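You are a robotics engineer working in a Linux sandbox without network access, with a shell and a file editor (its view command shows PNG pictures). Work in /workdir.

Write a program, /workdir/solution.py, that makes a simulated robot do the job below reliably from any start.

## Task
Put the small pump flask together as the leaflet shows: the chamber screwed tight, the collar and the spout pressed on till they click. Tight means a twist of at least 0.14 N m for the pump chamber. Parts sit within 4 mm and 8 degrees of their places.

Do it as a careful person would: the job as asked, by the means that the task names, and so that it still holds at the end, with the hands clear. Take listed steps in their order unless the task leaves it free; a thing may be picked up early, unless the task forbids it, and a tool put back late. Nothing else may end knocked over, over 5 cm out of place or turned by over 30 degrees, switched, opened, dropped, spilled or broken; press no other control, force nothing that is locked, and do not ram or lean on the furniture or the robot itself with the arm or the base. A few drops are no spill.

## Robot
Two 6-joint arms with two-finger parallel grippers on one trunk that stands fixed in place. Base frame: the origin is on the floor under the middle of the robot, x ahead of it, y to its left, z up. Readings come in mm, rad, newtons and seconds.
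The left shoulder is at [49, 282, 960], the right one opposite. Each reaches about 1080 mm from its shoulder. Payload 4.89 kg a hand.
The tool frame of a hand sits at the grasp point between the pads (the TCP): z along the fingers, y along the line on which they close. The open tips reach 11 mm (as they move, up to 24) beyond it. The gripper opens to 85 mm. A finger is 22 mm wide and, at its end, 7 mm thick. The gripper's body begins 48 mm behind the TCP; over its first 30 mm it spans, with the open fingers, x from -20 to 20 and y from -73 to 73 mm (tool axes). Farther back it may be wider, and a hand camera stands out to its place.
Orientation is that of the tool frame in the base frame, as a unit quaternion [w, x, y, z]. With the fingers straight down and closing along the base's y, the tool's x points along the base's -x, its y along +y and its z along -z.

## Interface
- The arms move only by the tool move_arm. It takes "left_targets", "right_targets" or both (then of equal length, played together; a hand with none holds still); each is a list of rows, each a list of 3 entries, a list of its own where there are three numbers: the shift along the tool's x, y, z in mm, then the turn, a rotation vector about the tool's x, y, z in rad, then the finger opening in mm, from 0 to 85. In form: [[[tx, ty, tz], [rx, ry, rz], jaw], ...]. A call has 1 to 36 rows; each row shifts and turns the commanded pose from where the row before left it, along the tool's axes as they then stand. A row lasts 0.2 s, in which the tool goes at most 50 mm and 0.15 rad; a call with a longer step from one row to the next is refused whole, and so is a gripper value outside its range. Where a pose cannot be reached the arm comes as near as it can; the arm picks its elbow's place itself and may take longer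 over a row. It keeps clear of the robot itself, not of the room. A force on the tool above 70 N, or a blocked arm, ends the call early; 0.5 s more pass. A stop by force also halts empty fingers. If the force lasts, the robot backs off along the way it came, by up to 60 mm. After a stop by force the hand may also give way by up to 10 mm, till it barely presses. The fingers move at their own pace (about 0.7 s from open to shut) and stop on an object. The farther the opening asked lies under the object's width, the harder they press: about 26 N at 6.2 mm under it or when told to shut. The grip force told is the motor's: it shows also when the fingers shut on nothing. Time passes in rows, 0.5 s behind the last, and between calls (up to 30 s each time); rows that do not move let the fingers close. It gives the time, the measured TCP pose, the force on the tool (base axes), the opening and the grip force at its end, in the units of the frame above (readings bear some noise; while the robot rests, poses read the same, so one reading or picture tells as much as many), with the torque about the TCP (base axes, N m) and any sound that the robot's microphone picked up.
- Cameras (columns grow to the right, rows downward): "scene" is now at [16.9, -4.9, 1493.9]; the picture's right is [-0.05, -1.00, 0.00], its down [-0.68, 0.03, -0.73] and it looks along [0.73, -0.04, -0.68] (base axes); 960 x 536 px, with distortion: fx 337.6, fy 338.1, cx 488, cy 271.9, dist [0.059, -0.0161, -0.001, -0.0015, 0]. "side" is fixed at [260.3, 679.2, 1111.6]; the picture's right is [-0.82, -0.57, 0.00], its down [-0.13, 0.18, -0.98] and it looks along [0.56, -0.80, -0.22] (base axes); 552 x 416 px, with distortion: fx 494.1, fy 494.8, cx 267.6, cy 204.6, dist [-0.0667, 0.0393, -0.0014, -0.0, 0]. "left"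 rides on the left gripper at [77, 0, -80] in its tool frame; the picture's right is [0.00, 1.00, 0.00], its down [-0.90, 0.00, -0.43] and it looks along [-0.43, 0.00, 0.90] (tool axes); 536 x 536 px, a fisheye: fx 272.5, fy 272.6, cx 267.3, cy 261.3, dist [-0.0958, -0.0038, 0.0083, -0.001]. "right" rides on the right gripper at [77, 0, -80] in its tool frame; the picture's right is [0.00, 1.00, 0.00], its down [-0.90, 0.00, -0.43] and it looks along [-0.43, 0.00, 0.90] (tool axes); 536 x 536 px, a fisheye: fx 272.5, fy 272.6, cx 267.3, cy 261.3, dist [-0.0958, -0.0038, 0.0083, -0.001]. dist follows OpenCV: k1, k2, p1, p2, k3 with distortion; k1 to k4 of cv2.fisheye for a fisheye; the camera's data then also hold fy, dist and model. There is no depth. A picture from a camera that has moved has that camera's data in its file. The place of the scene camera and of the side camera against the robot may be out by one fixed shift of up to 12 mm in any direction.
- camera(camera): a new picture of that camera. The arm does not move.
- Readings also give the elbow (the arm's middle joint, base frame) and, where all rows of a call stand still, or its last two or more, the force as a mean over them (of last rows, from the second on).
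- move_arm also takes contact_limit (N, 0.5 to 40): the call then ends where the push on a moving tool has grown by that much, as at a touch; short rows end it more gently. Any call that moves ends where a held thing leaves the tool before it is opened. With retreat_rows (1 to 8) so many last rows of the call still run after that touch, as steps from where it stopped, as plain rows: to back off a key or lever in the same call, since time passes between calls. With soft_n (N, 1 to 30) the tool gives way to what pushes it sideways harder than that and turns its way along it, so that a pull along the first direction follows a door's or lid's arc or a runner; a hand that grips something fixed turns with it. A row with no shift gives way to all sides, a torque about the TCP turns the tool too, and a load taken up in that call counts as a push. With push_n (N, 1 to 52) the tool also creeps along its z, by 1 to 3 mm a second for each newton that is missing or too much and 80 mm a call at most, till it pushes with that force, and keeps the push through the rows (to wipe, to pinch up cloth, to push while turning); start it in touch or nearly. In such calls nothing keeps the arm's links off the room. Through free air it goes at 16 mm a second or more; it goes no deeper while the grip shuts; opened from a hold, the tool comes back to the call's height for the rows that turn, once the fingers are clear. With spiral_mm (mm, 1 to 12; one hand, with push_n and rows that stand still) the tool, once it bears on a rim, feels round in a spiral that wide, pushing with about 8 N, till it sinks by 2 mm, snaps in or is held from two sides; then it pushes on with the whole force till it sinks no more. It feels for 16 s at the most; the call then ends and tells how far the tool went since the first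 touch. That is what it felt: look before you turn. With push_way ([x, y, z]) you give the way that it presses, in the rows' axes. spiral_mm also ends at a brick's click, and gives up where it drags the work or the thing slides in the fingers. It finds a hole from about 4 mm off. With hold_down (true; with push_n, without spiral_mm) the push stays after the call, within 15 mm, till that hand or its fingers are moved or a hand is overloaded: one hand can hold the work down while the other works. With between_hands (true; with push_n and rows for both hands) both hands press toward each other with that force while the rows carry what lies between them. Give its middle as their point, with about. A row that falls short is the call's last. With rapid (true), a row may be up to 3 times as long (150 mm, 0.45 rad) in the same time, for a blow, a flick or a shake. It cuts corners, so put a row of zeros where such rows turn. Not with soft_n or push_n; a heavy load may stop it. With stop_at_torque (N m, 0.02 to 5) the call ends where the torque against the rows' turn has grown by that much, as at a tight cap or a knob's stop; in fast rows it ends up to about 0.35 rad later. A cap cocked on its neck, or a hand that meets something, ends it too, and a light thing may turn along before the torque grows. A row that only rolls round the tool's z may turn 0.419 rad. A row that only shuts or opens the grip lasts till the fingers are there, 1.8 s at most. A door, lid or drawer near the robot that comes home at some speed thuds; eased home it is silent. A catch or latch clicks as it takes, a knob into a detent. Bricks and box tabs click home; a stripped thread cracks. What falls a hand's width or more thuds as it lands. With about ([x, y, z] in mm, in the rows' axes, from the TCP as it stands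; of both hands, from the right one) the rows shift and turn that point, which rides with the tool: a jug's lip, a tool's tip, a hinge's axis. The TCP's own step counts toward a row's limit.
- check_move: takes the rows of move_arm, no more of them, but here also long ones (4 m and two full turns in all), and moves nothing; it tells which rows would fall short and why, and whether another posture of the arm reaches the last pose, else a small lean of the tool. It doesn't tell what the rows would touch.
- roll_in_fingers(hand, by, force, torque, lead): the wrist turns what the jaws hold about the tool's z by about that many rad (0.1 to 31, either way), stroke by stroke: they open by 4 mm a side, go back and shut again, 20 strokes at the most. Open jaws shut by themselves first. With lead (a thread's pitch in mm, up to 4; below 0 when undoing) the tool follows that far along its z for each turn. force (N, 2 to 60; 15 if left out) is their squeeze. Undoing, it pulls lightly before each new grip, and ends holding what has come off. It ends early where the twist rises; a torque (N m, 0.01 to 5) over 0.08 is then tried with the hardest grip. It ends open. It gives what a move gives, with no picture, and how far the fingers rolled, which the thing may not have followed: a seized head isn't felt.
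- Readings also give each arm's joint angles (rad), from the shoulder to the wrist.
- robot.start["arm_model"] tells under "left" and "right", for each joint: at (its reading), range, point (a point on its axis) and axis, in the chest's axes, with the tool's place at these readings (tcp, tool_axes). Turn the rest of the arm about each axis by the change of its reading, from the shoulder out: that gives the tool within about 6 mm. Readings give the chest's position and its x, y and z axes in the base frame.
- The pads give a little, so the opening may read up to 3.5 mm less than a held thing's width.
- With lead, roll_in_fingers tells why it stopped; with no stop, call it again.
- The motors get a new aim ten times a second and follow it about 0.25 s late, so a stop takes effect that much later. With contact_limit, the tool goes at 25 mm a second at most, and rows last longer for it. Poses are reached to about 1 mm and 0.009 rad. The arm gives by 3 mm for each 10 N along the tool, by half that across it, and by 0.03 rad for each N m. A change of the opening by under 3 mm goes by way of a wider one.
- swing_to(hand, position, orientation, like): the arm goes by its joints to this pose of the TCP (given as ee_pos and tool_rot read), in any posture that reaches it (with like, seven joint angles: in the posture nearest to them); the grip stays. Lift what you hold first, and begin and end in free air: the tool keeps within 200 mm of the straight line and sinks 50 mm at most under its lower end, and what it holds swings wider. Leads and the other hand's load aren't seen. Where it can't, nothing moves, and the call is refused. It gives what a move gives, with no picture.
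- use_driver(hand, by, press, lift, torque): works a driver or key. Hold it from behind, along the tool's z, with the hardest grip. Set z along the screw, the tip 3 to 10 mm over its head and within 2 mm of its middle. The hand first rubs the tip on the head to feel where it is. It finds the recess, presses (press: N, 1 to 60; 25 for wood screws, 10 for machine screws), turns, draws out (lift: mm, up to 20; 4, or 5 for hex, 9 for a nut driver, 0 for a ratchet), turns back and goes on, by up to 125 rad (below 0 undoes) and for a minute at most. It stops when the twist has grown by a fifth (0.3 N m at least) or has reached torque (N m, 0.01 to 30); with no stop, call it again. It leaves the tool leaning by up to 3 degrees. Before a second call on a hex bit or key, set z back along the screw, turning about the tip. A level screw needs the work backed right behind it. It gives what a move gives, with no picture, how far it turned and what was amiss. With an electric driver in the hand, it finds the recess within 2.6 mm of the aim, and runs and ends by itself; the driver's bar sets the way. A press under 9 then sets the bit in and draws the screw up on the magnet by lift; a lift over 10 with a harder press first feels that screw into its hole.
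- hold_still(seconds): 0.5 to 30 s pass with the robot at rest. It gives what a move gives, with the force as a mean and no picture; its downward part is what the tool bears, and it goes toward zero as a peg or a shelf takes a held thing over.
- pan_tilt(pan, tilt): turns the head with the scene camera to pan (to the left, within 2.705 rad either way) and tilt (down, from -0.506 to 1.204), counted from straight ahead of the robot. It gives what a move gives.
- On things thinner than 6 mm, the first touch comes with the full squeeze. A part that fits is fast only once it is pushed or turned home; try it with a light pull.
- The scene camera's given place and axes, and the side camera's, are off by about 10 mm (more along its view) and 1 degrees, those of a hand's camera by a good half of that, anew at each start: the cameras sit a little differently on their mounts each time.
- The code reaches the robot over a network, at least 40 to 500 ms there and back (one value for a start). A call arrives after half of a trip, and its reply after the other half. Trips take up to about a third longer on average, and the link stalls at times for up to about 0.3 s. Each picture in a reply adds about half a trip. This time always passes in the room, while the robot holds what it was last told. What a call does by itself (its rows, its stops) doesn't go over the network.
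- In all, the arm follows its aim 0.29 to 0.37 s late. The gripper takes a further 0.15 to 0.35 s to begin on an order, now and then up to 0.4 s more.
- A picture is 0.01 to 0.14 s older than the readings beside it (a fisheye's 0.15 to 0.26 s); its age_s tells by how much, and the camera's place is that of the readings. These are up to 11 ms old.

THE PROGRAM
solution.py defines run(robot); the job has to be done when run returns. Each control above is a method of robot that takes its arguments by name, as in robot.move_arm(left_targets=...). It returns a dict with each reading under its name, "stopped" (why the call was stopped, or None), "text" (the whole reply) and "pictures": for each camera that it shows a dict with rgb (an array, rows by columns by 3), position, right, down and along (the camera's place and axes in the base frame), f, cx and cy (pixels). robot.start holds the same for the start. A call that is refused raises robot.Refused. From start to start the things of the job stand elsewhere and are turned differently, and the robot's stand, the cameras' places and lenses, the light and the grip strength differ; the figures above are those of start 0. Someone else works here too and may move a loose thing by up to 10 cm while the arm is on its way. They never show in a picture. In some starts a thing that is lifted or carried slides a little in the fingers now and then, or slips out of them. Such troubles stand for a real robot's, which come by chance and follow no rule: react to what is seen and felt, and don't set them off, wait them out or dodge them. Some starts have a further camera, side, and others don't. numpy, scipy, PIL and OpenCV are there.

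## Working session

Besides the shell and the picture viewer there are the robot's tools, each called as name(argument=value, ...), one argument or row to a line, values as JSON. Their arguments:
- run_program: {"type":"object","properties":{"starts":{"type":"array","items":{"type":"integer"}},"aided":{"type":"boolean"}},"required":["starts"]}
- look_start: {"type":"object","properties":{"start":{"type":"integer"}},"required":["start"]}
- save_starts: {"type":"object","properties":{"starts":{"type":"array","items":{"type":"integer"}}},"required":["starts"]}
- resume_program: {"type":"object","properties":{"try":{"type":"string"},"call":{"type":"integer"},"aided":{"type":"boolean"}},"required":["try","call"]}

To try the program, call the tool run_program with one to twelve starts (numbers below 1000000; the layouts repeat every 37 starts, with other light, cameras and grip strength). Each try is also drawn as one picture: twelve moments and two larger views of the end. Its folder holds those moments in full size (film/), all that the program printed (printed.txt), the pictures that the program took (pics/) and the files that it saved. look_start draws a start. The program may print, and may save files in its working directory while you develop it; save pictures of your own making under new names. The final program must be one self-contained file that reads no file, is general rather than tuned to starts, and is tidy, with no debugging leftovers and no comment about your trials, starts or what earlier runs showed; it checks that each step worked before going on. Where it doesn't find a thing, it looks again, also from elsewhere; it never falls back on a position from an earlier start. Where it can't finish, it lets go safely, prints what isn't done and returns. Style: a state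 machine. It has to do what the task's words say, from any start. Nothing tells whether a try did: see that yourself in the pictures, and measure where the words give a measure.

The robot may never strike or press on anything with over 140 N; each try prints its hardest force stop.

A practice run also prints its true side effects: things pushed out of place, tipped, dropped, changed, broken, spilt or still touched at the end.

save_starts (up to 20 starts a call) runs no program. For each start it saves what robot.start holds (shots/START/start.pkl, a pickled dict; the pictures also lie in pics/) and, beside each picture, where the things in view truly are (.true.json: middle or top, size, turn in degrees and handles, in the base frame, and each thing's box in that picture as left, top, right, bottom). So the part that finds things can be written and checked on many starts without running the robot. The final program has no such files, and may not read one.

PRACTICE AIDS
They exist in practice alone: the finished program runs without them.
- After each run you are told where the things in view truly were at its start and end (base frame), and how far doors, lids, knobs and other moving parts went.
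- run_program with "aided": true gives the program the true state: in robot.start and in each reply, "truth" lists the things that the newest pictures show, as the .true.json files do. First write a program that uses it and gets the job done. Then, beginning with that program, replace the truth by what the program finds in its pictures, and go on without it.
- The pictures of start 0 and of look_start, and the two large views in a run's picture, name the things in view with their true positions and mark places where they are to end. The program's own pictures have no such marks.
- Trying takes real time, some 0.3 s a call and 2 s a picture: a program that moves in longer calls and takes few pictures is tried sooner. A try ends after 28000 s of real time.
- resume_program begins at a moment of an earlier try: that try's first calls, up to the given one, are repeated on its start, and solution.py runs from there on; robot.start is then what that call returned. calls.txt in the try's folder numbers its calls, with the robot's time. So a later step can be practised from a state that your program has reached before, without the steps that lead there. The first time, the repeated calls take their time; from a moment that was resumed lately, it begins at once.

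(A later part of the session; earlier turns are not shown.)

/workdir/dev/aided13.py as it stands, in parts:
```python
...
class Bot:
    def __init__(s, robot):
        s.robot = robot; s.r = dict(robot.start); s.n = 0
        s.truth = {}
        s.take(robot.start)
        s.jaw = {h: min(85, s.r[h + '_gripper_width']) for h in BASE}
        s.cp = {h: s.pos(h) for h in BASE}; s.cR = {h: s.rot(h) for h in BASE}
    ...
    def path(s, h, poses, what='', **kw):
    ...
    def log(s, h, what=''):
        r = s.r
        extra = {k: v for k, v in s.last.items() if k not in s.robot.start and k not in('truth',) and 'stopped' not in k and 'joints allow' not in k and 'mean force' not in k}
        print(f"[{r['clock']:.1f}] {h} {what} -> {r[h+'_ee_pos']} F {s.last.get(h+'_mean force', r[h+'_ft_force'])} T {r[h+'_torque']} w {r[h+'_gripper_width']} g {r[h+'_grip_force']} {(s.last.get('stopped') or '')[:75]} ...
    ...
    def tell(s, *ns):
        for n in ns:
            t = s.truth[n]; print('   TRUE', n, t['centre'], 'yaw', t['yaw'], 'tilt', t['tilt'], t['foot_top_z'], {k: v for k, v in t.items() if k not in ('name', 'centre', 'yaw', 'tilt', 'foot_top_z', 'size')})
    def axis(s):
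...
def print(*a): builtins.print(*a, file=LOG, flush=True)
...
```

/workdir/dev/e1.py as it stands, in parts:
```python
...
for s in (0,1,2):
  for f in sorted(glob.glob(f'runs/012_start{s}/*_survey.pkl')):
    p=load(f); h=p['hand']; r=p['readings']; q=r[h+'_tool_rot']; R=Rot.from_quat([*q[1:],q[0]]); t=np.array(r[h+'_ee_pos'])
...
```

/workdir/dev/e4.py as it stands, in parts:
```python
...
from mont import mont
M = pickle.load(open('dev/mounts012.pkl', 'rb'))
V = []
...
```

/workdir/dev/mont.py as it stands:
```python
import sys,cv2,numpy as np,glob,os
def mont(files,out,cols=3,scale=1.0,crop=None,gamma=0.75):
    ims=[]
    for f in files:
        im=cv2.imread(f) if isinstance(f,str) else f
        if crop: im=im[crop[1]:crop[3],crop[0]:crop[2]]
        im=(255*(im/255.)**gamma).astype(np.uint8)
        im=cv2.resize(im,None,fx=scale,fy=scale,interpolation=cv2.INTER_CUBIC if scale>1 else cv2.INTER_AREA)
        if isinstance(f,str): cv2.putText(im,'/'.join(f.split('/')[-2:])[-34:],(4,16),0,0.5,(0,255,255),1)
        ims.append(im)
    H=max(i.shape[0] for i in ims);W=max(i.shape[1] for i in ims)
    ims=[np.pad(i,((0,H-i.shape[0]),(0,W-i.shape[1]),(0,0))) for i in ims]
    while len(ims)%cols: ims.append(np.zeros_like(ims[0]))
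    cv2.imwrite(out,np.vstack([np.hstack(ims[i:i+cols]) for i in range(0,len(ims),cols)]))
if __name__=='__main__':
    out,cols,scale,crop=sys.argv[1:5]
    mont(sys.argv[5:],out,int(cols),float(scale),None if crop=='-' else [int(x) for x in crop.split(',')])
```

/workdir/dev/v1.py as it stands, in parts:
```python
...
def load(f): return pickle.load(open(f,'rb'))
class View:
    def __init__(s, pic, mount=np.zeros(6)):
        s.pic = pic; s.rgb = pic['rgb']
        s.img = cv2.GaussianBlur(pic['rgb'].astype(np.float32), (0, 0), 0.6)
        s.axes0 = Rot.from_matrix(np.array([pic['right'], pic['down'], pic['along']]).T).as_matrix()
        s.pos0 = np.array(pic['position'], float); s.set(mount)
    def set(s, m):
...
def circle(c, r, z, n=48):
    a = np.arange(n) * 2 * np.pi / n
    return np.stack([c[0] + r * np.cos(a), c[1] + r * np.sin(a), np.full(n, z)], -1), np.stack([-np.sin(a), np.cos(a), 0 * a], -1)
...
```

View /workdir/v/s2.png

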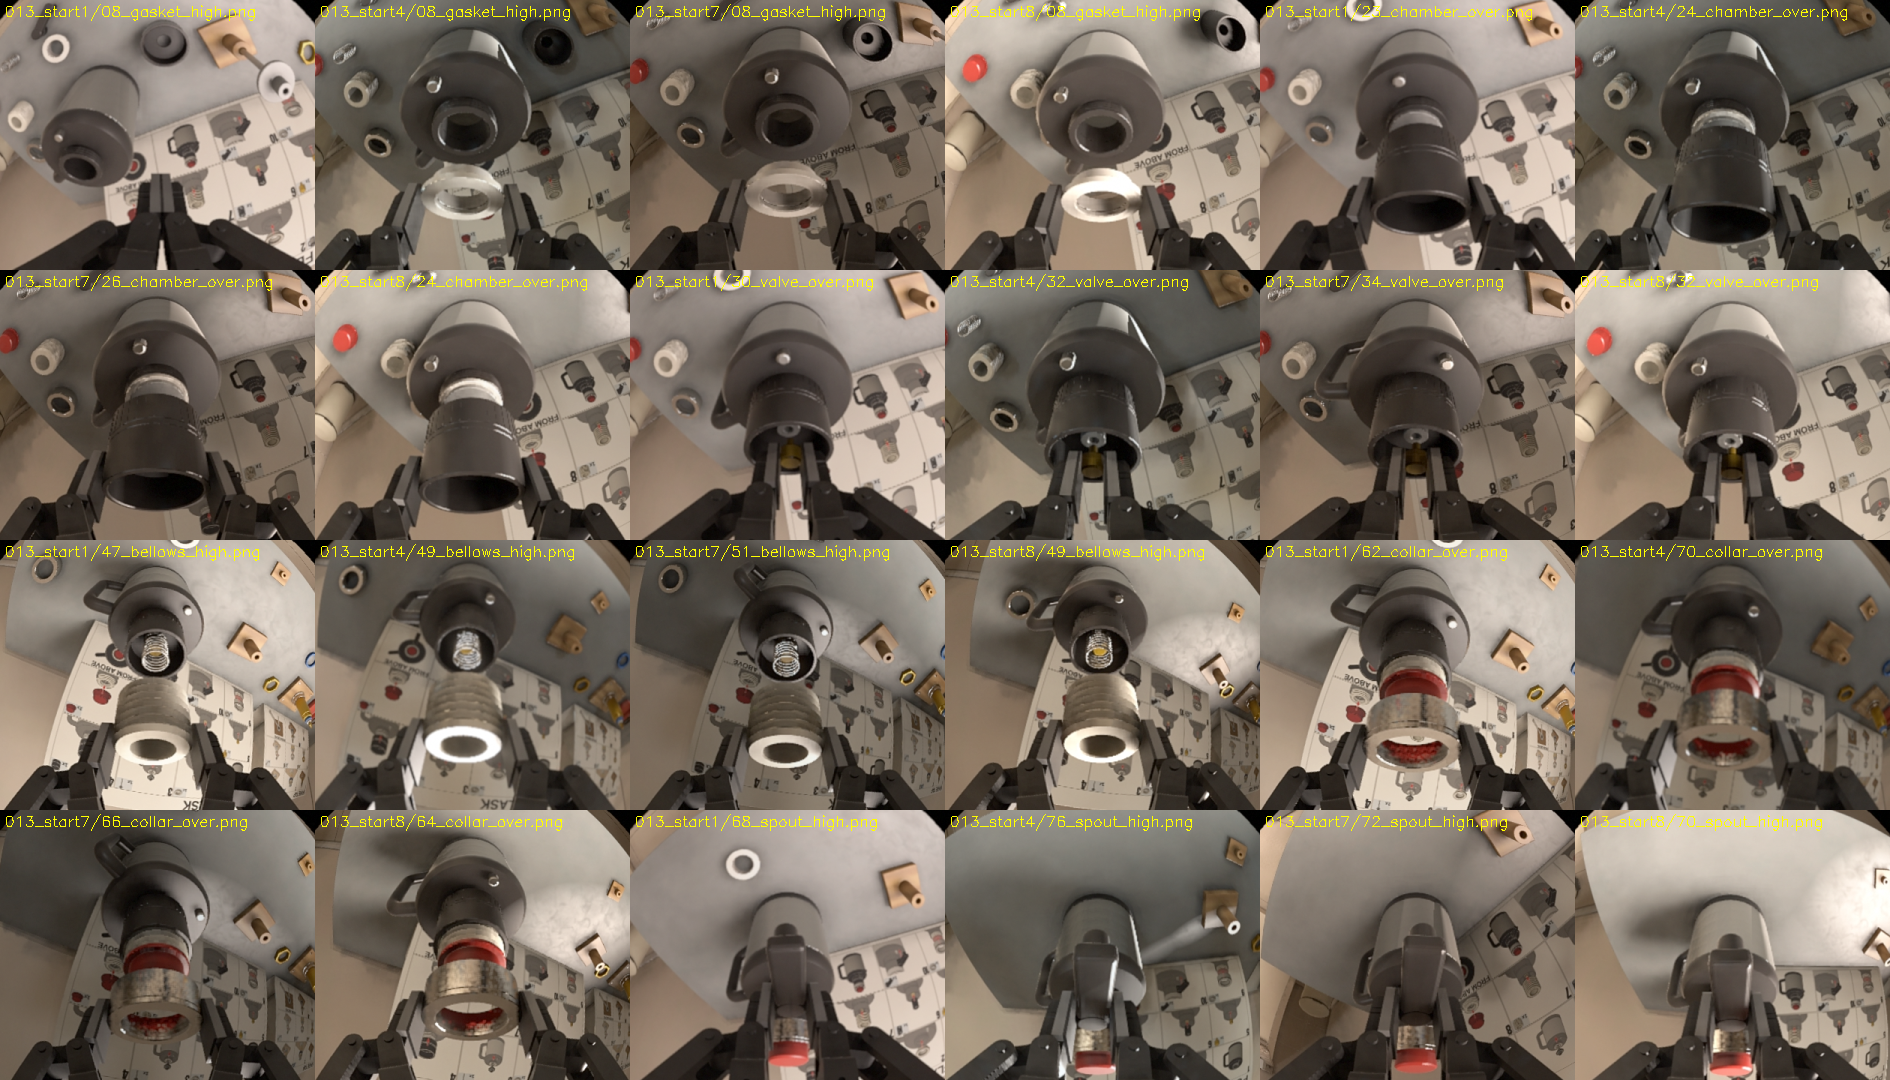

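```bash
cd /workdir; mkdir -p src; cat > src/a_head.py <<'EOF'
"""Puts the small pump flask together, part by part, in the order of its leaflet.

The things are found by matching their outlines in the pictures of the hand cameras, which
are first calibrated on the things themselves. Lengths are in mm and angles in degrees.
"""
import math
from dataclasses import dataclass, field

import cv2
import numpy as np
from scipy.optimize import least_squares
from scipy.spatial.transform import Rotation

UP = np.array([0.0, 0.0, 1.0])
TABLE_Z = 740.0
CAMERA_ON_TOOL = np.array([77.0, 0.0, -80.0])


def spin(yaw):
    return Rotation.from_euler("z", yaw, degrees=True).as_matrix()


def heading(yaw):
    return spin(yaw)[:, 0]


def bearing(vector):
    return math.degrees(math.atan2(vector[1], vector[0]))


def wrap(angle):
    return (angle + 180.0) % 360.0 - 180.0


def turned(vector):
    """The rotation matrix of a rotation vector in degrees."""
    return cv2.Rodrigues(np.radians(np.asarray(vector, float)))[0]


def tip_reach(opening):
    """How far the finger tips stand out beyond the TCP at this opening."""
    return 11.0 + 0.93 * (math.sqrt(57.15 ** 2 - (opening / 2 - 4.9) ** 2) - 43.0)


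EOF
cat > src/b_shapes.py <<'EOF'
# --------------------------------------------------------------------------------------
# Shapes, each about the middle of its foot

@dataclass
class Shape:
    tubes: list = field(default_factory=list)   # inner radius, outer radius, bottom, top, x
    rims: list = field(default_factory=list)    # radius, height, x: circles that show as edges
    boxes: list = field(default_factory=list)   # two opposite corners

    def hides(self, points, eye):
        """Which of the points this shape covers, seen from the eye (all in its own axes)."""
        ray = eye - points + 1e-9
        hidden = np.zeros(len(points), bool)
        for inner, outer, bottom, top, x in self.tubes:
            start, flat = points[:, :2] - (x, 0), ray[:, :2]
            ends = (np.array([[bottom + 0.6], [top - 0.6]]) - points[:, 2]) / ray[:, 2]
            first, last = np.clip(ends.min(0), 0, 1), np.clip(ends.max(0), 0, 1)
            closest = np.clip(-(start * flat).sum(1) / (flat * flat).sum(1), first, last)
            near, *far = (np.linalg.norm(start + t[:, None] * flat, axis=1) for t in (closest, first, last))
            hidden |= (last > first) & (near < outer - 0.6) & (np.maximum(*far) > inner + 0.6 * (inner > 0))
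        for low, high in self.boxes:
            ends = (np.array([[np.add(low, 0.6)], [np.add(high, -0.6)]]) - points) / ray
            hidden |= np.maximum(ends.min(0).max(1), 0) < np.minimum(ends.max(0).min(1), 1)
        return hidden

    def outline(self, eye, spacing):
        """Points on the edges that the eye sees, and the edges' directions there."""
        points, along, lines = [], [], []
        for radius, height, x in self.rims:
            count = max(12, int(2 * math.pi * radius / spacing))
            angle = np.arange(count) * 2 * math.pi / count
            cos, sin, zero = np.cos(angle), np.sin(angle), np.zeros(count)
            points.append(np.stack([x + radius * cos, radius * sin, zero + height], 1))
            along.append(np.stack([-sin, cos, zero], 1))
        for _, outer, bottom, top, x in self.tubes:
            distance = math.hypot(eye[0] - x, eye[1])
            for side in (-1, 1) if distance > 1.5 * outer and top - bottom > 6 else ():
                angle = math.atan2(eye[1], eye[0] - x) + side * math.acos(outer / distance)
                at = (x + outer * math.cos(angle), outer * math.sin(angle))
                lines.append(((*at, bottom), (*at, top)))
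        for (x0, y0, z0), (x1, y1, z1) in self.boxes:
            lines += [((x0, y, z), (x1, y, z)) for y in (y0, y1) for z in (z0, z1)]
            lines += [((x1, y0, z), (x1, y1, z)) for z in (z0, z1)]
        for start, end in lines:
            step = np.subtract(end, start)
            length = np.linalg.norm(step)
            share = (np.arange(math.ceil(length / spacing)) + 0.5) / math.ceil(length / spacing)
            points.append(start + share[:, None] * step)
            along.append(np.tile(step / length, (len(share), 1)))
        points, along = np.vstack(points), np.vstack(along)
        ray = eye - points
        crosswise = np.linalg.norm(np.cross(ray, along), axis=1) / np.linalg.norm(ray, axis=1)
        keep = ~self.hides(points, eye) & (crosswise > 0.35)
        return points[keep], along[keep]


def round_shape(tubes, rims):
    return Shape([(*tube, 0) for tube in tubes], [(*rim, 0) for rim in rims])


SHAPES = {
    "flask": round_shape([(0, 55.8, 0, 136), (0, 52, 136, 140), (19, 24, 140, 154)],
                         [(55.8, 1), (55.8, 18), (55.8, 124), (55.8, 135), (52, 140), (24, 154), (19, 154)]),
    "gasket": round_shape([(14.5, 18.5, 0, 10), (14.5, 24, 10, 14)], [(24, 14), (14.5, 14), (24, 10)]),
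    "siphon": round_shape([(0, 3.5, 0, 128), (0, 21, 128, 132), (3, 8, 132, 146)],
                          [(21, 132), (21, 128), (8, 146), (3, 146)]),
    "chamber": round_shape([(26, 29, 0, 49), (9, 26, 20, 23)], [(29, 49), (26, 49), (29, 0), (9, 23)]),
    "valve": round_shape([(0, 7, 9, 19)], [(7, 19), (7, 9)]),
    "spring": round_shape([(11.5, 12, 0, 35)], [(12, 35), (10, 35), (12, 0)]),
    "bellows": round_shape([(13.5, 24.5, 0, 40)], [(24, 40), (13.5, 40), (24, 0)]),
    "plunger": round_shape([(0, 24, 0, 4), (0, 20, 4, 24)], [(20, 24), (24, 4), (24, 0)]),
    "collar": round_shape([(21, 29, 18, 22), (26, 29, 0, 18)], [(29, 22), (21, 22), (29, 0)]),
    "spout": Shape([(0, 10.5, 0, 22, 0), (0, 6.5, 0, 13, 44)], [(10.5, 22, 0), (10.5, 0, 0), (6.5, 0, 44)],
                   [((4, -9, 13), (51, 9, 22))]),
}


@dataclass
class Thing:
    """A shape at a place; its axes are the columns of a matrix."""
    shape: Shape
    place: np.ndarray
    axes: np.ndarray = field(default_factory=lambda: np.eye(3))

    def own(self, points):
        return (points - self.place) @ self.axes

    def hides(self, points, eye):
        return self.shape.hides(self.own(points), self.own(eye))

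    def outline(self, eye, spacing):
        points, along = self.shape.outline(self.own(eye), spacing)
        return self.place + points @ self.axes.T, along @ self.axes.T

    def moved(self, shift, turn=(0, 0, 0), pivot=None):
        pivot, rotation = self.place if pivot is None else pivot, turned(turn)
        return Thing(self.shape, pivot + shift + rotation @ (self.place - pivot), rotation @ self.axes)


def gripper_shape(opening):
    inside, tip = opening / 2, tip_reach(opening)
    boxes = [((-22, -75, -90), (22, 75, -42))]
    for x, width, front in ((12.5, 10, tip + 1.5), (12.5, 17, tip - 14), (18, 36, tip - 34)):
        boxes += [((-x, inside - 1, -50), (x, inside + width, front)),
                  ((-x, -inside - width, -50), (x, 1 - inside, front))]
    return Shape(boxes=boxes)


EOF
cat > src/c_see.py <<'EOF'
# --------------------------------------------------------------------------------------
# Seeing

class View:
    """A picture of a hand camera. The mount says how the camera truly sits on the hand."""
    DIRECTIONS = 12

    def __init__(self, picture, opening, mount):
        self.lens = picture
        self.image = cv2.GaussianBlur(picture["rgb"].astype(np.float32), (0, 0), 0.7)
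        self.tone = 100 * np.log(self.image + 25)
        stated = np.array([picture["right"], picture["down"], picture["along"]]).T
        self.stated = np.array(picture["position"], float), Rotation.from_matrix(stated).as_matrix()
        self.tool_axes = self.stated[1] @ CAMERA_AXES.T
        self.tcp = self.stated[0] - self.tool_axes @ CAMERA_ON_TOOL
        self.gripper = Thing(gripper_shape(opening), self.tcp, self.tool_axes)
        self.edge_maps = None
        self.set_mount(mount)

    def set_mount(self, mount):
        place, axes = self.stated
        self.eye, self.axes = place + axes @ mount[:3], axes @ turned(mount[3:])

    def project(self, points):
        local = ((points - self.eye) @ self.axes).astype(points.dtype)
        radius = np.hypot(local[..., 0], local[..., 1]) + 1e-6
        angle = np.arctan2(radius, local[..., 2])
        lens, square = self.lens, angle * angle
        k1, k2, k3, k4 = lens["dist"]
        scale = angle * (1 + square * (k1 + square * (k2 + square * (k3 + square * k4)))) / radius
        return np.stack([lens["cx"] + lens["f"] * scale * local[..., 0],
                         lens["cy"] + lens["fy"] * scale * local[..., 1]], -1)

    def sees(self, points, others=()):
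        middle = np.array(self.image.shape[1::-1]) / 2
        seen = np.linalg.norm(self.project(points) - middle, axis=1) < middle.min() - 12
        for thing in (self.gripper, *others):
            seen &= ~thing.hides(points, self.eye)
        return seen

    def normals(self, points, along):
        step = self.project(points + 0.1 * along) - self.project(points)
        return step[:, ::-1] * (1, -1) / np.linalg.norm(step, axis=1, keepdims=True)

    def edges_of(self, thing, others=(), pixels=3.0):
        """The visible points on a thing's edges, and the edges' normals in the picture."""
        spacing = pixels * np.linalg.norm(thing.place - self.eye) / self.lens["f"]
        points, along = thing.outline(self.eye, spacing)
        seen = self.sees(points, others)
        return points[seen], self.normals(points[seen], along[seen])

    def match(self, points, normals):
        """For each point, from 0 to 1, how clearly an edge with that normal passes through it."""
        if self.edge_maps is None:
            across, down = (cv2.Sobel(self.tone, cv2.CV_32F, *order) / 8 for order in ((1, 0), (0, 1)))
            angles = np.arange(self.DIRECTIONS) * math.pi / self.DIRECTIONS
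            steep = np.array([np.linalg.norm(math.cos(a) * across + math.sin(a) * down, axis=2) for a in angles])
            clear = np.maximum(steep - 1.5 * np.roll(steep, self.DIRECTIONS // 2, 0), 0)
            self.edge_maps = clear / (steep + 4)
        height, width = self.image.shape[:2]
        pixel = np.rint(self.project(points)).astype(np.int32)
        direction = np.rint(np.arctan2(normals[:, 1], normals[:, 0]) * self.DIRECTIONS / math.pi).astype(np.int32)
        return self.edge_maps[direction % self.DIRECTIONS,
                              np.clip(pixel[..., 1], 0, height - 1), np.clip(pixel[..., 0], 0, width - 1)]

    def sample(self, image, pixels):
        pixels = pixels.astype(np.float32)
        return cv2.remap(image, pixels[..., 0], pixels[..., 1], cv2.INTER_CUBIC)

    def nearest_edges(self, points, normals, reach):
        """Where each point's edge lies along its normal, in pixels, and how clear it is (0 to 1)."""
        pixels = self.project(points)
        offsets = np.arange(-reach - 1, reach + 1.01, 0.5)
        line = self.sample(self.image, pixels[:, None] + offsets[:, None] * normals[:, None])
        steep = np.linalg.norm(line[:, 2:] - line[:, :-2], axis=2)
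        before, here, after = steep[:, :-2], steep[:, 1:-1], steep[:, 2:]
        merit = here * (here >= before) * (here > after) * np.exp(-(offsets[2:-2] / reach) ** 2)
        best = np.arange(len(points)), merit.argmax(1)
        bend = np.minimum(before[best] - 2 * here[best] + after[best], -1e-6)
        offset = offsets[2:-2][best[1]] + np.clip(0.25 * (before[best] - after[best]) / bend, -0.5, 0.5)
        floor = 0.06 * (line.mean((1, 2)) + 25)
        return (pixels * normals).sum(1) + offset, (merit[best] > 0) * here[best] / (here[best] + floor)


def adjust(scene, start, spread, reaches=(3.0, 2.0, 1.5)):
    """Changes some numbers till the edges of a scene lie on those of the pictures.

    scene(numbers) gives (view, thing, things in front) for every sighting. The spread says how
    far each number may lie from zero. Returns the numbers and the share of edges that agree.
    """
    numbers, spread = np.array(start, float), np.array(spread, float)
    agreement = 0.0
    for reach in reaches:
        targets = []
        for view, thing, others in scene(numbers):
            points, normals = view.edges_of(thing, others)
            found = view.nearest_edges(points, normals, reach) if len(points) else (np.zeros(0), np.zeros(0))
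            targets.append((thing.own(points), normals, *found))
        clarity = np.concatenate([target[3] for target in targets])
        if len(clarity) < 12:
            return numbers, 0.0

        def misses(trial):
            return np.concatenate([(view.project(thing.place + points @ thing.axes.T) * normals).sum(1) - edge
                                   for (view, thing, _), (points, normals, edge, _) in zip(scene(trial), targets)])

        miss = misses(numbers)
        slope = np.array([misses(numbers + 0.01 * unit) - miss for unit in np.eye(len(numbers))]).T / 0.01
        change = np.zeros(len(numbers))
        for _ in range(6):
            weight = clarity ** 2 / (1 + ((miss + slope @ change) / (0.35 * reach)) ** 2) ** 2
            change = -np.linalg.solve(slope.T @ (weight[:, None] * slope) + np.diag(spread ** -2),
                                      slope.T @ (weight * miss) + numbers * spread ** -2)
        numbers = numbers + change
        agreement = np.mean(clarity * np.exp(-(miss + slope @ change) ** 2))
    scene(numbers)
    return numbers, agreement


EOF
cat >> src/a_head.py <<'EOF'
EOF
python3 - <<'EOF'
import pickle,glob,numpy as np
from scipy.spatial.transform import Rotation as Rot
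A=[]
for f in glob.glob('/workdir/runs/012_start[0-5]/*.pkl'):
    p=pickle.load(open(f,'rb'));h=p['hand'];q=p['readings'][h+'_tool_rot'];R=Rot.from_quat([*q[1:],q[0]]).as_matrix()
    A.append(R.T@np.array([p['right'],p['down'],p['along']]).T)
A=np.mean(A,0);print(A.round(4),np.degrees(np.arctan2(-A[0,2],A[2,2])))
EOF
```

```text
[[-0.000e+00 -9.023e-01 -4.311e-01]
 [ 1.000e+00  1.000e-04 -2.000e-04]
 [ 2.000e-04 -4.311e-01  9.023e-01]] 25.53848467610477
```

```bash
cd /workdir; python3 - <<'EOF'
s=open('src/a_head.py').read()
s=s.replace('''CAMERA_ON_TOOL = np.array([77.0, 0.0, -80.0])
''','''CAMERA_ON_TOOL = np.array([77.0, 0.0, -80.0])
CAMERA_AXES = np.array([[0.0, -0.9023, -0.4311], [1.0, 0.0, 0.0], [0.0, -0.4311, 0.9023]])
''')
open('src/a_head.py','w').write(s)
EOF
cat > dev/lib.py <<'EOF'
import glob, pickle, sys, os, time
for f in ('a_head', 'b_shapes', 'c_see', 'd_find'):
    if os.path.exists(f'/workdir/src/{f}.py'): exec(compile(open(f'/workdir/src/{f}.py').read(), f, 'exec'))
np.set_printoptions(precision=2, suppress=True, linewidth=200)
from mont import mont
def load(f): return pickle.load(open(f, 'rb'))
def view_of(f, mount=np.zeros(6)):
    p = load(f); v = View(p, p['readings'][p['hand'] + '_gripper_width'], mount); v.name = f; v.truth = p.get('truth'); v.hand = p['hand']; return v
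def true_thing(tr, n):
    t = tr[n]; P = np.array([*t['centre'][:2], t['foot_top_z'][0]], float); yaw = 0
    if n == 'flask': P -= 18.5 * heading(t['yaw']); yaw = t['yaw'] - 90
    if n == 'spout': yaw = t['yaw'] - 90; P -= 20.5 * heading(yaw)
    return Thing(SHAPES[n], P, spin(yaw))
def draw(v, things, zoom=2.5, size=150, at=None, others=()):
    c = v.project(things[0].place + things[0].axes[:, 2] * things[0].shape.tubes[-1][3] * 0.8) if at is None else at
    x0, y0 = c - size / 2
    M = np.array([[zoom, 0, -zoom * x0], [0, zoom, -zoom * y0]])
    im = cv2.warpAffine(np.ascontiguousarray(v.lens['rgb'][:, :, ::-1]), M, (int(size * zoom),) * 2, flags=cv2.INTER_CUBIC)
    im = (255 * (im / 255.) ** 0.7).astype(np.uint8)
    for t in things:
        P, N = v.edges_of(t, [o for o in [*things, *others] if o is not t], 4)
        for p in v.project(P): cv2.circle(im, tuple(np.rint((p - (x0, y0)) * zoom * 16).astype(int).tolist()), 14, (0, 255, 0), -1, cv2.LINE_AA, 4)
    cv2.putText(im, v.name[-28:-4], (3, 12), 0, 0.4, (0, 255, 255)); return im
EOF
cat > dev/e5.py <<'EOF'
from lib import *
# mounts for run 013 with true places as first guesses
LM = ['flask', 'gasket', 'siphon', 'chamber', 'valve', 'bellows', 'plunger', 'collar']
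old = pickle.load(open('dev/mounts012.pkl', 'rb')); out = {}
for s in range(1, 9):
    for h in ('left', 'right'):
        V = [view_of(f) for f in sorted(glob.glob(f'runs/012_start{s}/*_survey.pkl'))]; V = [v for v in V if v.hand == h]
        tr = V[-1].truth; T = {n: true_thing(tr, n) for n in LM}
        m0 = old[s, h].copy(); m0[3:] *= 57.3 / 200
        for v in V: v.set_mount(m0)
        pairs = [(v, n) for v in V for n in LM if np.linalg.norm(T[n].place - v.eye) < 420 and len(v.edges_of(T[n], [T['flask']] * (n != 'flask'))[0]) > 20]
        names = sorted({n for _, n in pairs})
        def scene(x):
            for v in V: v.set_mount(x[:6])
            now = {n: T[n].moved((*x[6 + 2 * i:8 + 2 * i], 0)) for i, n in enumerate(names)}
            return [(v, now[n], [T['flask']] * (n != 'flask')) for v, n in pairs]
        t0 = time.time(); x, a = adjust(scene, [*m0, *np.zeros(2 * len(names))], [8] * 3 + [1] * 3 + [10] * 2 * len(names))
        e = x[6:].reshape(-1, 2); print(s, h, len(pairs), x[:6], 'd', x[:6] - m0, 'agree %.2f' % a, 'mean', e.mean(0), 'sd', e.std(0), '%.1fs' % (time.time() - t0)); out[s, h] = x[:6]
pickle.dump(out, open('dev/mounts.pkl', 'wb'))
EOF
python3 dev/e5.py
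```

```text
1 left 19 [-2.35  3.91 -2.01 -0.03 -0.11  0.22] d [-1.07  0.32 -2.57  0.03  0.11 -0.16] agree 0.53 mean [-0.98 -0.9 ] sd [0.61 0.55] 0.4s
1 right 19 [ 3.01 -1.08 -1.27  0.02 -0.19 -0.3 ] d [ 0.31 -1.7   0.9  -0.32 -0.04 -0.04] agree 0.57 mean [ 0.53 -0.09] sd [0.44 0.42] 0.4s
2 left 19 [-1.15 -5.28 -9.51  0.08  0.35  0.69] d [-0.09 -0.7  -1.92 -0.14  0.03  0.12] agree 0.57 mean [-0.93  0.69] sd [0.49 0.61] 0.4s
2 right 19 [ 5.92  4.93  3.99 -0.2   0.05  1.16] d [ 0.52 -1.76 -0.51 -0.38 -0.41  0.72] agree 0.51 mean [ 0.3  -0.68] sd [1.44 1.38] 0.4s
3 left 21 [-3.96  0.31  5.23  0.05 -0.15 -0.05] d [-1.02 -0.53 -1.12 -0.06  0.19  0.04] agree 0.58 mean [-0.32 -0.29] sd [0.67 0.83] 0.5s
3 right 18 [ 2.77 -2.23 -7.49  0.48 -0.65 -0.2 ] d [-1.24 -0.54  0.07 -0.04  0.11  0.42] agree 0.57 mean [ 0.2  -0.21] sd [1.1  0.51] 0.4s
4 left 21 [ 4.73 -0.32  7.85  0.01  0.04 -0.04] d [ 1.4  -1.97  0.44 -0.51 -0.24  0.04] agree 0.55 mean [ 1.43 -0.39] sd [0.14 0.67] 0.5s
4 right 20 [ 3.87  1.17  0.77 -0.51  0.34 -0.16] d [-1.01 -1.43  0.22 -0.28  0.19  0.24] agree 0.52 mean [0.56 0.54] sd [0.25 0.56] 0.4s
5 left 19 [ -2.62   2.98 -10.67  -0.27   0.35  -0.  ] d [ 0.03  0.54 -0.27  0.11 -0.05 -0.06] agree 0.56 mean [-0.28 -0.73] sd [0.31 0.53] 0.4s
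5 right 18 [ 5.27  3.94 -8.55 -0.41  0.55 -0.77] d [-0.34 -0.57  0.78 -0.04  0.11 -0.11] agree 0.56 mean [ 0.3  -0.15] sd [0.46 0.66] 0.4s
6 left 20 [ 2.23 -1.55 -0.25 -0.29  0.65  0.27] d [ 0.45 -3.13  0.43 -0.59 -0.04  0.11] agree 0.57 mean [1.1  0.92] sd [0.7  0.69] 0.4s
6 right 21 [ 5.1  -6.06  5.7  -0.41 -0.36  0.23] d [-0.24 -1.2   1.05 -0.12  0.16 -0.04] agree 0.58 mean [-0.15  0.48] sd [0.22 0.24] 0.4s
7 left 20 [-0.58  1.4   5.6  -0.24  0.27 -0.18] d [-0.15 -0.46 -0.96 -0.09 -0.1   0.31] agree 0.60 mean [-0.19 -0.39] sd [0.73 0.89] 0.4s
7 right 20 [ 0.63 -2.33 -3.55  0.54  0.07  0.33] d [ 0.15  1.24  0.06  0.28 -0.08  0.23] agree 0.60 mean [ 0.14 -0.04] sd [0.52 0.61] 0.4s
8 left 20 [-2.16 -0.31  4.47  0.15  0.48 -0.4 ] d [ 1.55  0.96  1.39  0.15 -0.32 -0.02] agree 0.54 mean [ 1.28 -0.63] sd [0.8  0.84] 0.4s
8 right 19 [ 0.29  1.44 -0.92  0.14 -0.21  0.23] d [ 0.   -4.22  0.9  -0.81  0.14  0.28] agree 0.56 mean [0.92 0.88] sd [0.48 0.77] 0.4s
```

```bash
cd /workdir; cat > dev/e6.py <<'EOF'
from lib import *
for s in (2, 4):
  for h in ('left',):
    for f in sorted(glob.glob(f'runs/013_start{s}/*.pkl'))[:30]:
        p = load(f)
        if p['hand'] != h: continue
        v = view_of(f); r = p['readings']; q = r[h + '_tool_rot']; R = Rotation.from_quat([*q[1:], q[0]])
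        print(f[-24:-4].ljust(22), np.array(r[h + '_ee_pos']), 'cam-ee', v.tcp - r[h + '_ee_pos'], 'rot', (Rotation.from_matrix(v.tool_axes) * R.inv()).as_rotvec(degrees=True), 'F', r[h+'_ft_force'])
EOF
python3 dev/e6.py
```

```text
013_start2/01_survey   [ 740.   249.9 1049.8] cam-ee [-0.6   0.62 -0.4 ] rot [-0.   -0.04  0.03] F [-0.2, -0.1, 0.6]
013_start2/02_survey   [810.  170.2 959.4] cam-ee [-0.78  0.04  0.04] rot [-0.06 -0.05 -0.15] F [0.9, 0.2, 0.2]
013_start2/03_survey   [800.  149.  959.8] cam-ee [-0.79  0.58 -0.03] rot [-0.13  0.01 -0.03] F [0.3, 0.1, -0.6]
013_start2/04_survey   [810.1 110.1 960.1] cam-ee [-1.13  0.34 -0.19] rot [-0.04 -0.07 -0.09] F [0.6, -0.8, -0.8]
tart2/05_gasket_look   [702.2 103.9 823.3] cam-ee [-0.75  0.66  0.33] rot [-0.09 -0.03  0.01] F [-0.8, -0.3, 0.0]
tart2/06_gasket_down   [702.8 103.9 768.9] cam-ee [-1.15  0.54  0.16] rot [-0.1  -0.03  0.  ] F [0.4, 1.3, 0.1]
tart2/07_gasket_held   [702.7 103.9 768.7] cam-ee [-1.05  0.55  0.23] rot [-0.1  -0.01  0.01] F [-0.2, -0.1, -0.6]
tart2/08_gasket_high   [810.2  12.2 967.9] cam-ee [-0.81  0.36  0.33] rot [-0.    0.03 -0.06] F [-0.4, 0.3, 0.2]
tart2/09_gasket_over   [809.9  11.9 928.4] cam-ee [-0.93  0.77  0.38] rot [-0.01  0.06 -0.05] F [-0.1, 0.0, -0.3]
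_start2/10_gasket_in   [810.1  11.7 915.6] cam-ee [-0.74  0.65  0.37] rot [-0.02  0.07 -0.05] F [-0.4, 0.3, 0.5]
tart2/11_gasket_done   [810.2  12.6 960.7] cam-ee [-0.73  0.34  0.21] rot [-0.02  0.05 -0.06] F [-0.6, -0.4, -0.4]
tart2/12_siphon_look   [835.1 270.1 965.7] cam-ee [-0.97  0.47 -0.03] rot [ 0.    0.04 -0.02] F [-0.4, 0.6, -0.3]
tart2/13_siphon_down   [834.4 270.8 911.4] cam-ee [-1.02  0.36  0.17] rot [-0.01 -0.01 -0.02] F [-0.4, 0.4, 1.5]
tart2/14_siphon_held   [834.2 270.4 912.4] cam-ee [-0.8   0.79  0.33] rot [ 0.   -0.02  0.06] F [-0.3, 0.6, 4.5]
tart2/15_siphon_high   [ 810.2   12.7 1081.8] cam-ee [-0.66  0.39  0.32] rot [-0.   -0.03 -0.1 ] F [0.6, 0.4, 0.1]
tart2/16_siphon_over   [ 811.2   12.5 1062.2] cam-ee [-1.03  0.76  0.41] rot [ 0.03 -0.04 -0.07] F [-0.6, -0.3, -0.8]
_start2/17_siphon_in   [810.7  12.8 936.3] cam-ee [-1.08  0.4   0.17] rot [ 0.01 -0.   -0.09] F [0.4, -0.1, 1.0]
start2/18_siphon_in2   [810.8  12.  928.4] cam-ee [-0.79  0.63  0.28] rot [-0.02 -0.02 -0.01] F [0.0, 0.3, 0.7]
tart2/19_siphon_done   [811.2  12.1 973.1] cam-ee [-0.87  0.52  0.22] rot [-0.01 -0.05 -0.02] F [-0.1, -0.7, -0.1]
art2/20_chamber_look   [848.  169.8 842. ] cam-ee [-0.97  0.53  0.48] rot [ 0.01  0.02 -0.13] F [-0.1, 0.1, 1.3]
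art2/21_chamber_down   [847.9 170.7 787.1] cam-ee [-0.94  0.33  0.01] rot [ 0.01  0.01 -0.12] F [-0.2, -0.2, -0.1]
art2/22_chamber_held   [847.8 170.7 787.2] cam-ee [-0.82  0.33 -0.06] rot [ 0.01 -0.02 -0.12] F [-0.5, 0.3, -0.1]
art2/23_chamber_high   [ 809.9   12.6 1007.8] cam-ee [-0.86  0.74  0.19] rot [-0.05  0.   -0.08] F [0.3, 0.0, -0.6]
art2/24_chamber_over   [810.   12.5 968.3] cam-ee [-1.05  0.56  0.27] rot [-0.03  0.01 -0.07] F [0.6, 0.2, -1.1]
start2/25_chamber_in   [809.9  11.2 946.3] cam-ee [-0.77  0.74  0.33] rot [-0.04  0.08 -0.04] F [-1.7, -1.0, -0.2]
art2/26_chamber_done   [818.2  15.  994.3] cam-ee [-1.17  0.46 -0.01] rot [ 0.03 -0.07 -0.1 ] F [-0.3, -0.8, -1.0]
start2/27_valve_look   [736.1 236.8 836.3] cam-ee [-1.09  0.81  0.39] rot [-0.11  0.03 -0.08] F [0.5, -0.3, 0.5]
start2/28_valve_down   [736.  236.9 780.9] cam-ee [-0.81  0.77  0.27] rot [-0.12  0.04 -0.09] F [0.7, 0.3, 0.1]
start2/29_valve_held   [736.  236.9 780.9] cam-ee [-0.81  0.76  0.27] rot [-0.12  0.04 -0.1 ] F [-0.3, -0.4, -0.3]
start2/30_valve_high   [811.   16.3 995.5] cam-ee [-0.89  0.28  0.21] rot [-0.07  0.03  0.05] F [-0.5, -0.9, -0.3]
013_start4/01_survey   [ 741.5  250.3 1049.6] cam-ee [ 1.47 -0.27 -0.43] rot [ 0.05 -0.02  0.05] F [1.1, -0.5, 0.6]
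013_start4/02_survey   [810.3 170.1 959.8] cam-ee [ 1.32 -0.28  0.46] rot [-0.1  -0.03  0.  ] F [0.0, -0.3, 0.4]
013_start4/03_survey   [800.8 150.6 959.8] cam-ee [ 1.27 -0.58  0.14] rot [ 0.02 -0.03 -0.05] F [0.2, 0.5, -0.4]
013_start4/04_survey   [809.9 110.5 960.3] cam-ee [ 1.3  -0.96 -0.1 ] rot [ 0.04 -0.05 -0.11] F [-0.2, 0.2, 0.5]
tart4/05_gasket_look   [738.6  58.  823.2] cam-ee [ 1.21 -0.68  0.47] rot [0.07 0.01 0.05] F [-0.6, -0.7, -0.6]
tart4/06_gasket_down   [737.8  57.8 769.3] cam-ee [ 1.49 -0.73  0.07] rot [0.04 0.02 0.04] F [-0.3, -0.4, -0.4]
tart4/07_gasket_held   [737.8  57.8 769.4] cam-ee [ 1.47 -0.75  0.06] rot [0.04 0.03 0.03] F [1.2, -0.2, 0.4]
tart4/08_gasket_high   [862.5  19.1 968.4] cam-ee [ 1.43 -0.59  0.11] rot [ 0.02 -0.05 -0.  ] F [0.5, 0.1, 0.3]
tart4/09_gasket_over   [862.9  19.8 929.5] cam-ee [ 1.34 -0.78  0.12] rot [ 0.03 -0.06 -0.  ] F [-0.7, -0.1, -0.1]
_start4/10_gasket_in   [862.8  19.4 921.1] cam-ee [ 1.22 -0.41  0.32] rot [0.06 0.07 0.  ] F [0.4, -0.6, 1.2]
start4/11_gasket_in2   [862.7  18.9 915.4] cam-ee [ 1.29 -0.46 -0.07] rot [-0.02  0.   -0.06] F [-0.8, -0.4, 1.1]
tart4/12_gasket_done   [863.   18.9 960.8] cam-ee [ 1.38 -0.74  0.01] rot [-0.    0.01 -0.06] F [0.1, 0.2, 0.9]
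tart4/13_siphon_look   [833.8 229.2 966.2] cam-ee [ 1.21 -0.63  0.42] rot [-0.06  0.02  0.  ] F [0.2, -0.2, 0.4]
tart4/14_siphon_down   [833.5 229.2 911.6] cam-ee [ 1.2  -0.53  0.1 ] rot [-0.06  0.02  0.  ] F [0.2, -0.2, 1.7]
tart4/15_siphon_held   [834.  229.  912.6] cam-ee [ 1.33 -0.7   0.15] rot [ 0.02 -0.04  0.04] F [-0.1, 0.6, 4.2]
tart4/16_siphon_high   [ 861.6   19.9 1081.2] cam-ee [ 1.49 -0.69  0.23] rot [ 0.03  0.02 -0.06] F [-0.9, 0.5, -0.6]
tart4/17_siphon_over   [ 861.7   19.7 1062.2] cam-ee [ 1.49 -0.59  0.25] rot [ 0.02  0.02 -0.05] F [0.4, 0.4, 0.5]
_start4/18_siphon_in   [862.2  19.2 928.6] cam-ee [ 1.25 -0.41  0.16] rot [ 0.   -0.02 -0.02] F [-0.2, -0.1, 0.9]
tart4/19_siphon_done   [861.7  20.3 973.6] cam-ee [ 1.55 -0.59 -0.15] rot [ 0.01 -0.02 -0.02] F [0.0, 0.0, 0.5]
art4/20_chamber_look   [867.  133.4 842.9] cam-ee [ 1.3  -0.39  0.33] rot [ 0.07  0.   -0.02] F [-0.5, 0.2, 0.1]
art4/21_chamber_down   [866.4 132.7 787.3] cam-ee [ 1.09 -0.59  0.21] rot [ 0.08  0.01 -0.02] F [-0.4, 1.1, 0.1]
art4/22_chamber_held   [866.4 132.6 787.5] cam-ee [ 1.09 -0.61  0.13] rot [ 0.07  0.   -0.03] F [0.1, -0.3, 0.8]
art4/23_chamber_high   [ 862.7   19.7 1008.3] cam-ee [ 1.28 -0.55  0.15] rot [-0.08  0.03  0.04] F [0.2, -0.2, -0.7]
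art4/24_chamber_over   [862.3  20.2 969.1] cam-ee [ 1.3  -0.46  0.08] rot [-0.07  0.01  0.03] F [-0.8, -0.2, 0.0]
start4/25_chamber_in   [863.   19.5 943.3] cam-ee [ 1.2  -0.43  0.14] rot [-0.05 -0.02  0.06] F [1.1, -0.6, 0.6]
tart4/26_chamber_in2   [863.2  19.6 937.9] cam-ee [ 1.64 -0.53  0.16] rot [-0.1  -0.07  0.03] F [-0.8, -1.2, 1.8]
art4/27_chamber_done   [870.8  22.4 990.5] cam-ee [ 0.95 -0.89  0.2 ] rot [-0.05  0.   -0.04] F [0.3, -0.9, -0.4]
start4/28_valve_look   [721.4 245.7 835. ] cam-ee [ 1.15 -0.37  0.44] rot [ 0.01 -0.07 -0.05] F [-0.2, -0.4, -0.6]
start4/29_valve_down   [722.  246.9 781.7] cam-ee [ 1.34 -0.64 -0.19] rot [ 0.   -0.05 -0.03] F [0.5, -0.9, 0.1]
start4/30_valve_held   [721.9 246.9 781.7] cam-ee [ 1.45 -0.64 -0.08] rot [ 0.   -0.06 -0.03] F [-0.2, 0.6, 1.1]
```

```bash
cd /workdir; python3 - <<'EOF'
s=open('src/c_see.py').read()
s=s.replace('''    def __init__(self, picture, opening, mount):''','''    def __init__(self, picture, tcp, opening, mount):''')
s=s.replace('''        self.stated = np.array(picture["position"], float), Rotation.from_matrix(stated).as_matrix()
        self.tool_axes = self.stated[1] @ CAMERA_AXES.T
        self.tcp = self.stated[0] - self.tool_axes @ CAMERA_ON_TOOL
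''','''        self.tcp, self.tool_axes = np.array(tcp, float), Rotation.from_matrix(stated @ CAMERA_AXES.T).as_matrix()
''')
s=s.replace('''        place, axes = self.stated
        self.eye, self.axes = place + axes @ mount[:3], axes @ turned(mount[3:])
''','''        axes = self.tool_axes @ CAMERA_AXES
        self.eye = self.tcp + self.tool_axes @ CAMERA_ON_TOOL + axes @ mount[:3]
        self.axes = axes @ turned(mount[3:])
''')
open('src/c_see.py','w').write(s)
s=open('dev/lib.py').read()
s=s.replace("View(p, p['readings'][p['hand'] + '_gripper_width'], mount)","View(p, p['readings'][p['hand'] + '_ee_pos'], p['readings'][p['hand'] + '_gripper_width'], mount)")
open('dev/lib.py','w').write(s)
EOF
python3 dev/e5.py | cut -c1-150; cat > dev/e7.py <<'EOF'
from lib import *
M = pickle.load(open('dev/mounts.pkl', 'rb')); ims = []
for s in (5, 7):
  for n in SHAPES:
    f = sorted(glob.glob(f'runs/013_start{s}/*_{n}_look.pkl' if n != 'flask' else f'runs/013_start{s}/*_gasket_high.pkl'))[-1]
    v = view_of(f); v.set_mount(M[s, v.hand]); t = true_thing(v.truth, n)
    x, a = adjust(lambda x: [(v, t.moved((*x, 0)), ())], [0, 0], [10, 10]); print(n, x, '%.2f' % a, end='; ')
    size = 120 if n != 'flask' else 260
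    ims.append(draw(v, [t.moved((*x, 0))], 375 / size, size))
mont(ims, 'v/s2.png', 5, 1, None, 1)
EOF
python3 dev/e7.py
```

```text
1 left 19 [-2.38  4.12 -1.8   0.01 -0.08  0.18] d [-1.1   0.53 -2.37  0.08  0.15 -0.2 ] agree 0.54 mean [-0.16  0.15] sd [0.5  0.51] 0.5s
1 right 19 [ 3.19 -0.58 -1.35  0.08 -0.22 -0.3 ] d [ 0.48 -1.21  0.82 -0.26 -0.07 -0.04] agree 0.56 mean [0.01 0.3 ] sd [0.47 0.55] 0.4s
2 left 19 [-1.38 -5.25 -9.42  0.11  0.36  0.71] d [-0.32 -0.67 -1.83 -0.12  0.04  0.13] agree 0.59 mean [0.05 0.13] sd [0.46 0.67] 0.5s
2 right 19 [ 6.04  4.91  4.33 -0.17  0.1   1.1 ] d [ 0.64 -1.78 -0.17 -0.34 -0.36  0.66] agree 0.51 mean [ 0.26 -0.21] sd [1.31 1.23] 0.4s
3 left 21 [-3.92  0.4   5.42  0.05 -0.16 -0.19] d [-0.98 -0.44 -0.93 -0.05  0.18 -0.1 ] agree 0.59 mean [0.36 0.51] sd [0.55 0.83] 0.5s
3 right 18 [ 2.23 -2.18 -7.37  0.48 -0.48 -0.53] d [-1.77 -0.49  0.18 -0.04  0.28  0.09] agree 0.58 mean [-0.31  0.2 ] sd [0.27 0.5 ] 0.4s
4 left 21 [ 4.89 -0.57  7.48 -0.05  0.01 -0.01] d [ 1.56 -2.22  0.07 -0.57 -0.27  0.07] agree 0.56 mean [0.12 0.31] sd [0.18 0.72] 0.5s
4 right 20 [ 3.69  1.38  0.97 -0.47  0.33 -0.07] d [-1.2  -1.22  0.41 -0.25  0.18  0.33] agree 0.51 mean [0.32 0.12] sd [0.39 0.53] 0.4s
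5 left 19 [ -2.43   3.03 -10.65  -0.24   0.3    0.04] d [ 0.23  0.59 -0.25  0.14 -0.1  -0.03] agree 0.56 mean [-0.03  0.36] sd [0.28 0.53] 0.4s
5 right 18 [ 4.87  3.55 -8.75 -0.5   0.6  -0.76] d [-0.75 -0.96  0.59 -0.12  0.16 -0.1 ] agree 0.56 mean [ 0.01 -0.06] sd [0.52 0.7 ] 0.4s
6 left 19 [ 2.14 -1.81 -0.2  -0.3   0.73  0.15] d [ 0.35 -3.39  0.48 -0.59  0.04 -0.01] agree 0.56 mean [0.18 0.34] sd [0.58 0.7 ] 0.4s
6 right 21 [ 5.19 -6.27  5.93 -0.43 -0.33  0.29] d [-0.15 -1.4   1.28 -0.14  0.19  0.01] agree 0.58 mean [0.08 0.48] sd [0.19 0.17] 0.5s
7 left 20 [-1.01  1.95  5.5  -0.17  0.37 -0.3 ] d [-0.59  0.08 -1.06 -0.02  0.01  0.19] agree 0.60 mean [0.44 0.35] sd [0.62 0.77] 0.5s
7 right 20 [ 0.34 -2.72 -3.82  0.44  0.19  0.14] d [-0.13  0.84 -0.21  0.19  0.04  0.04] agree 0.61 mean [-0.09  0.17] sd [0.26 0.44] 0.4s
8 left 20 [-2.1  -0.87  4.79  0.08  0.57 -0.54] d [ 1.61  0.39  1.71  0.08 -0.23 -0.17] agree 0.54 mean [0.32 0.41] sd [0.67 0.9 ] 0.5s
8 right 19 [ 0.38  2.01 -0.22  0.26 -0.15  0.17] d [ 0.09 -3.65  1.6  -0.68  0.2   0.22] agree 0.57 mean [0.66 0.47] sd [0.34 0.6 ] 0.4s
flask [-0.07  0.71] 0.50; gasket [0.66 0.41] 0.54; siphon [ 0.15 -0.47] 0.50; chamber [ 0.06 -0.76] 0.58; valve [0.36 0.08] 0.49; spring [-0.21  0.3 ] 0.52; bellows [-0.52  0.34] 0.38; plunger [ 0.31 -0.67] 0.38; collar [0.45 0.19] 0.56; spout [-0.54  0.47] 0.49; flask [0.45 0.45] 0.49; gasket [ 0.29 -0.  ] 0.59; siphon [ 0.09 -0.11] 0.55; chamber [0.9  0.93] 0.57; valve [ 0.48 -0.35] 0.52; spring [0.65 0.19] 0.61; bellows [-0.11 -0.  ] 0.34; plunger [ 0.26 -0.64] 0.43; collar [0.78 0.25] 0.62; spout [0.09 1.18] 0.48; 
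```

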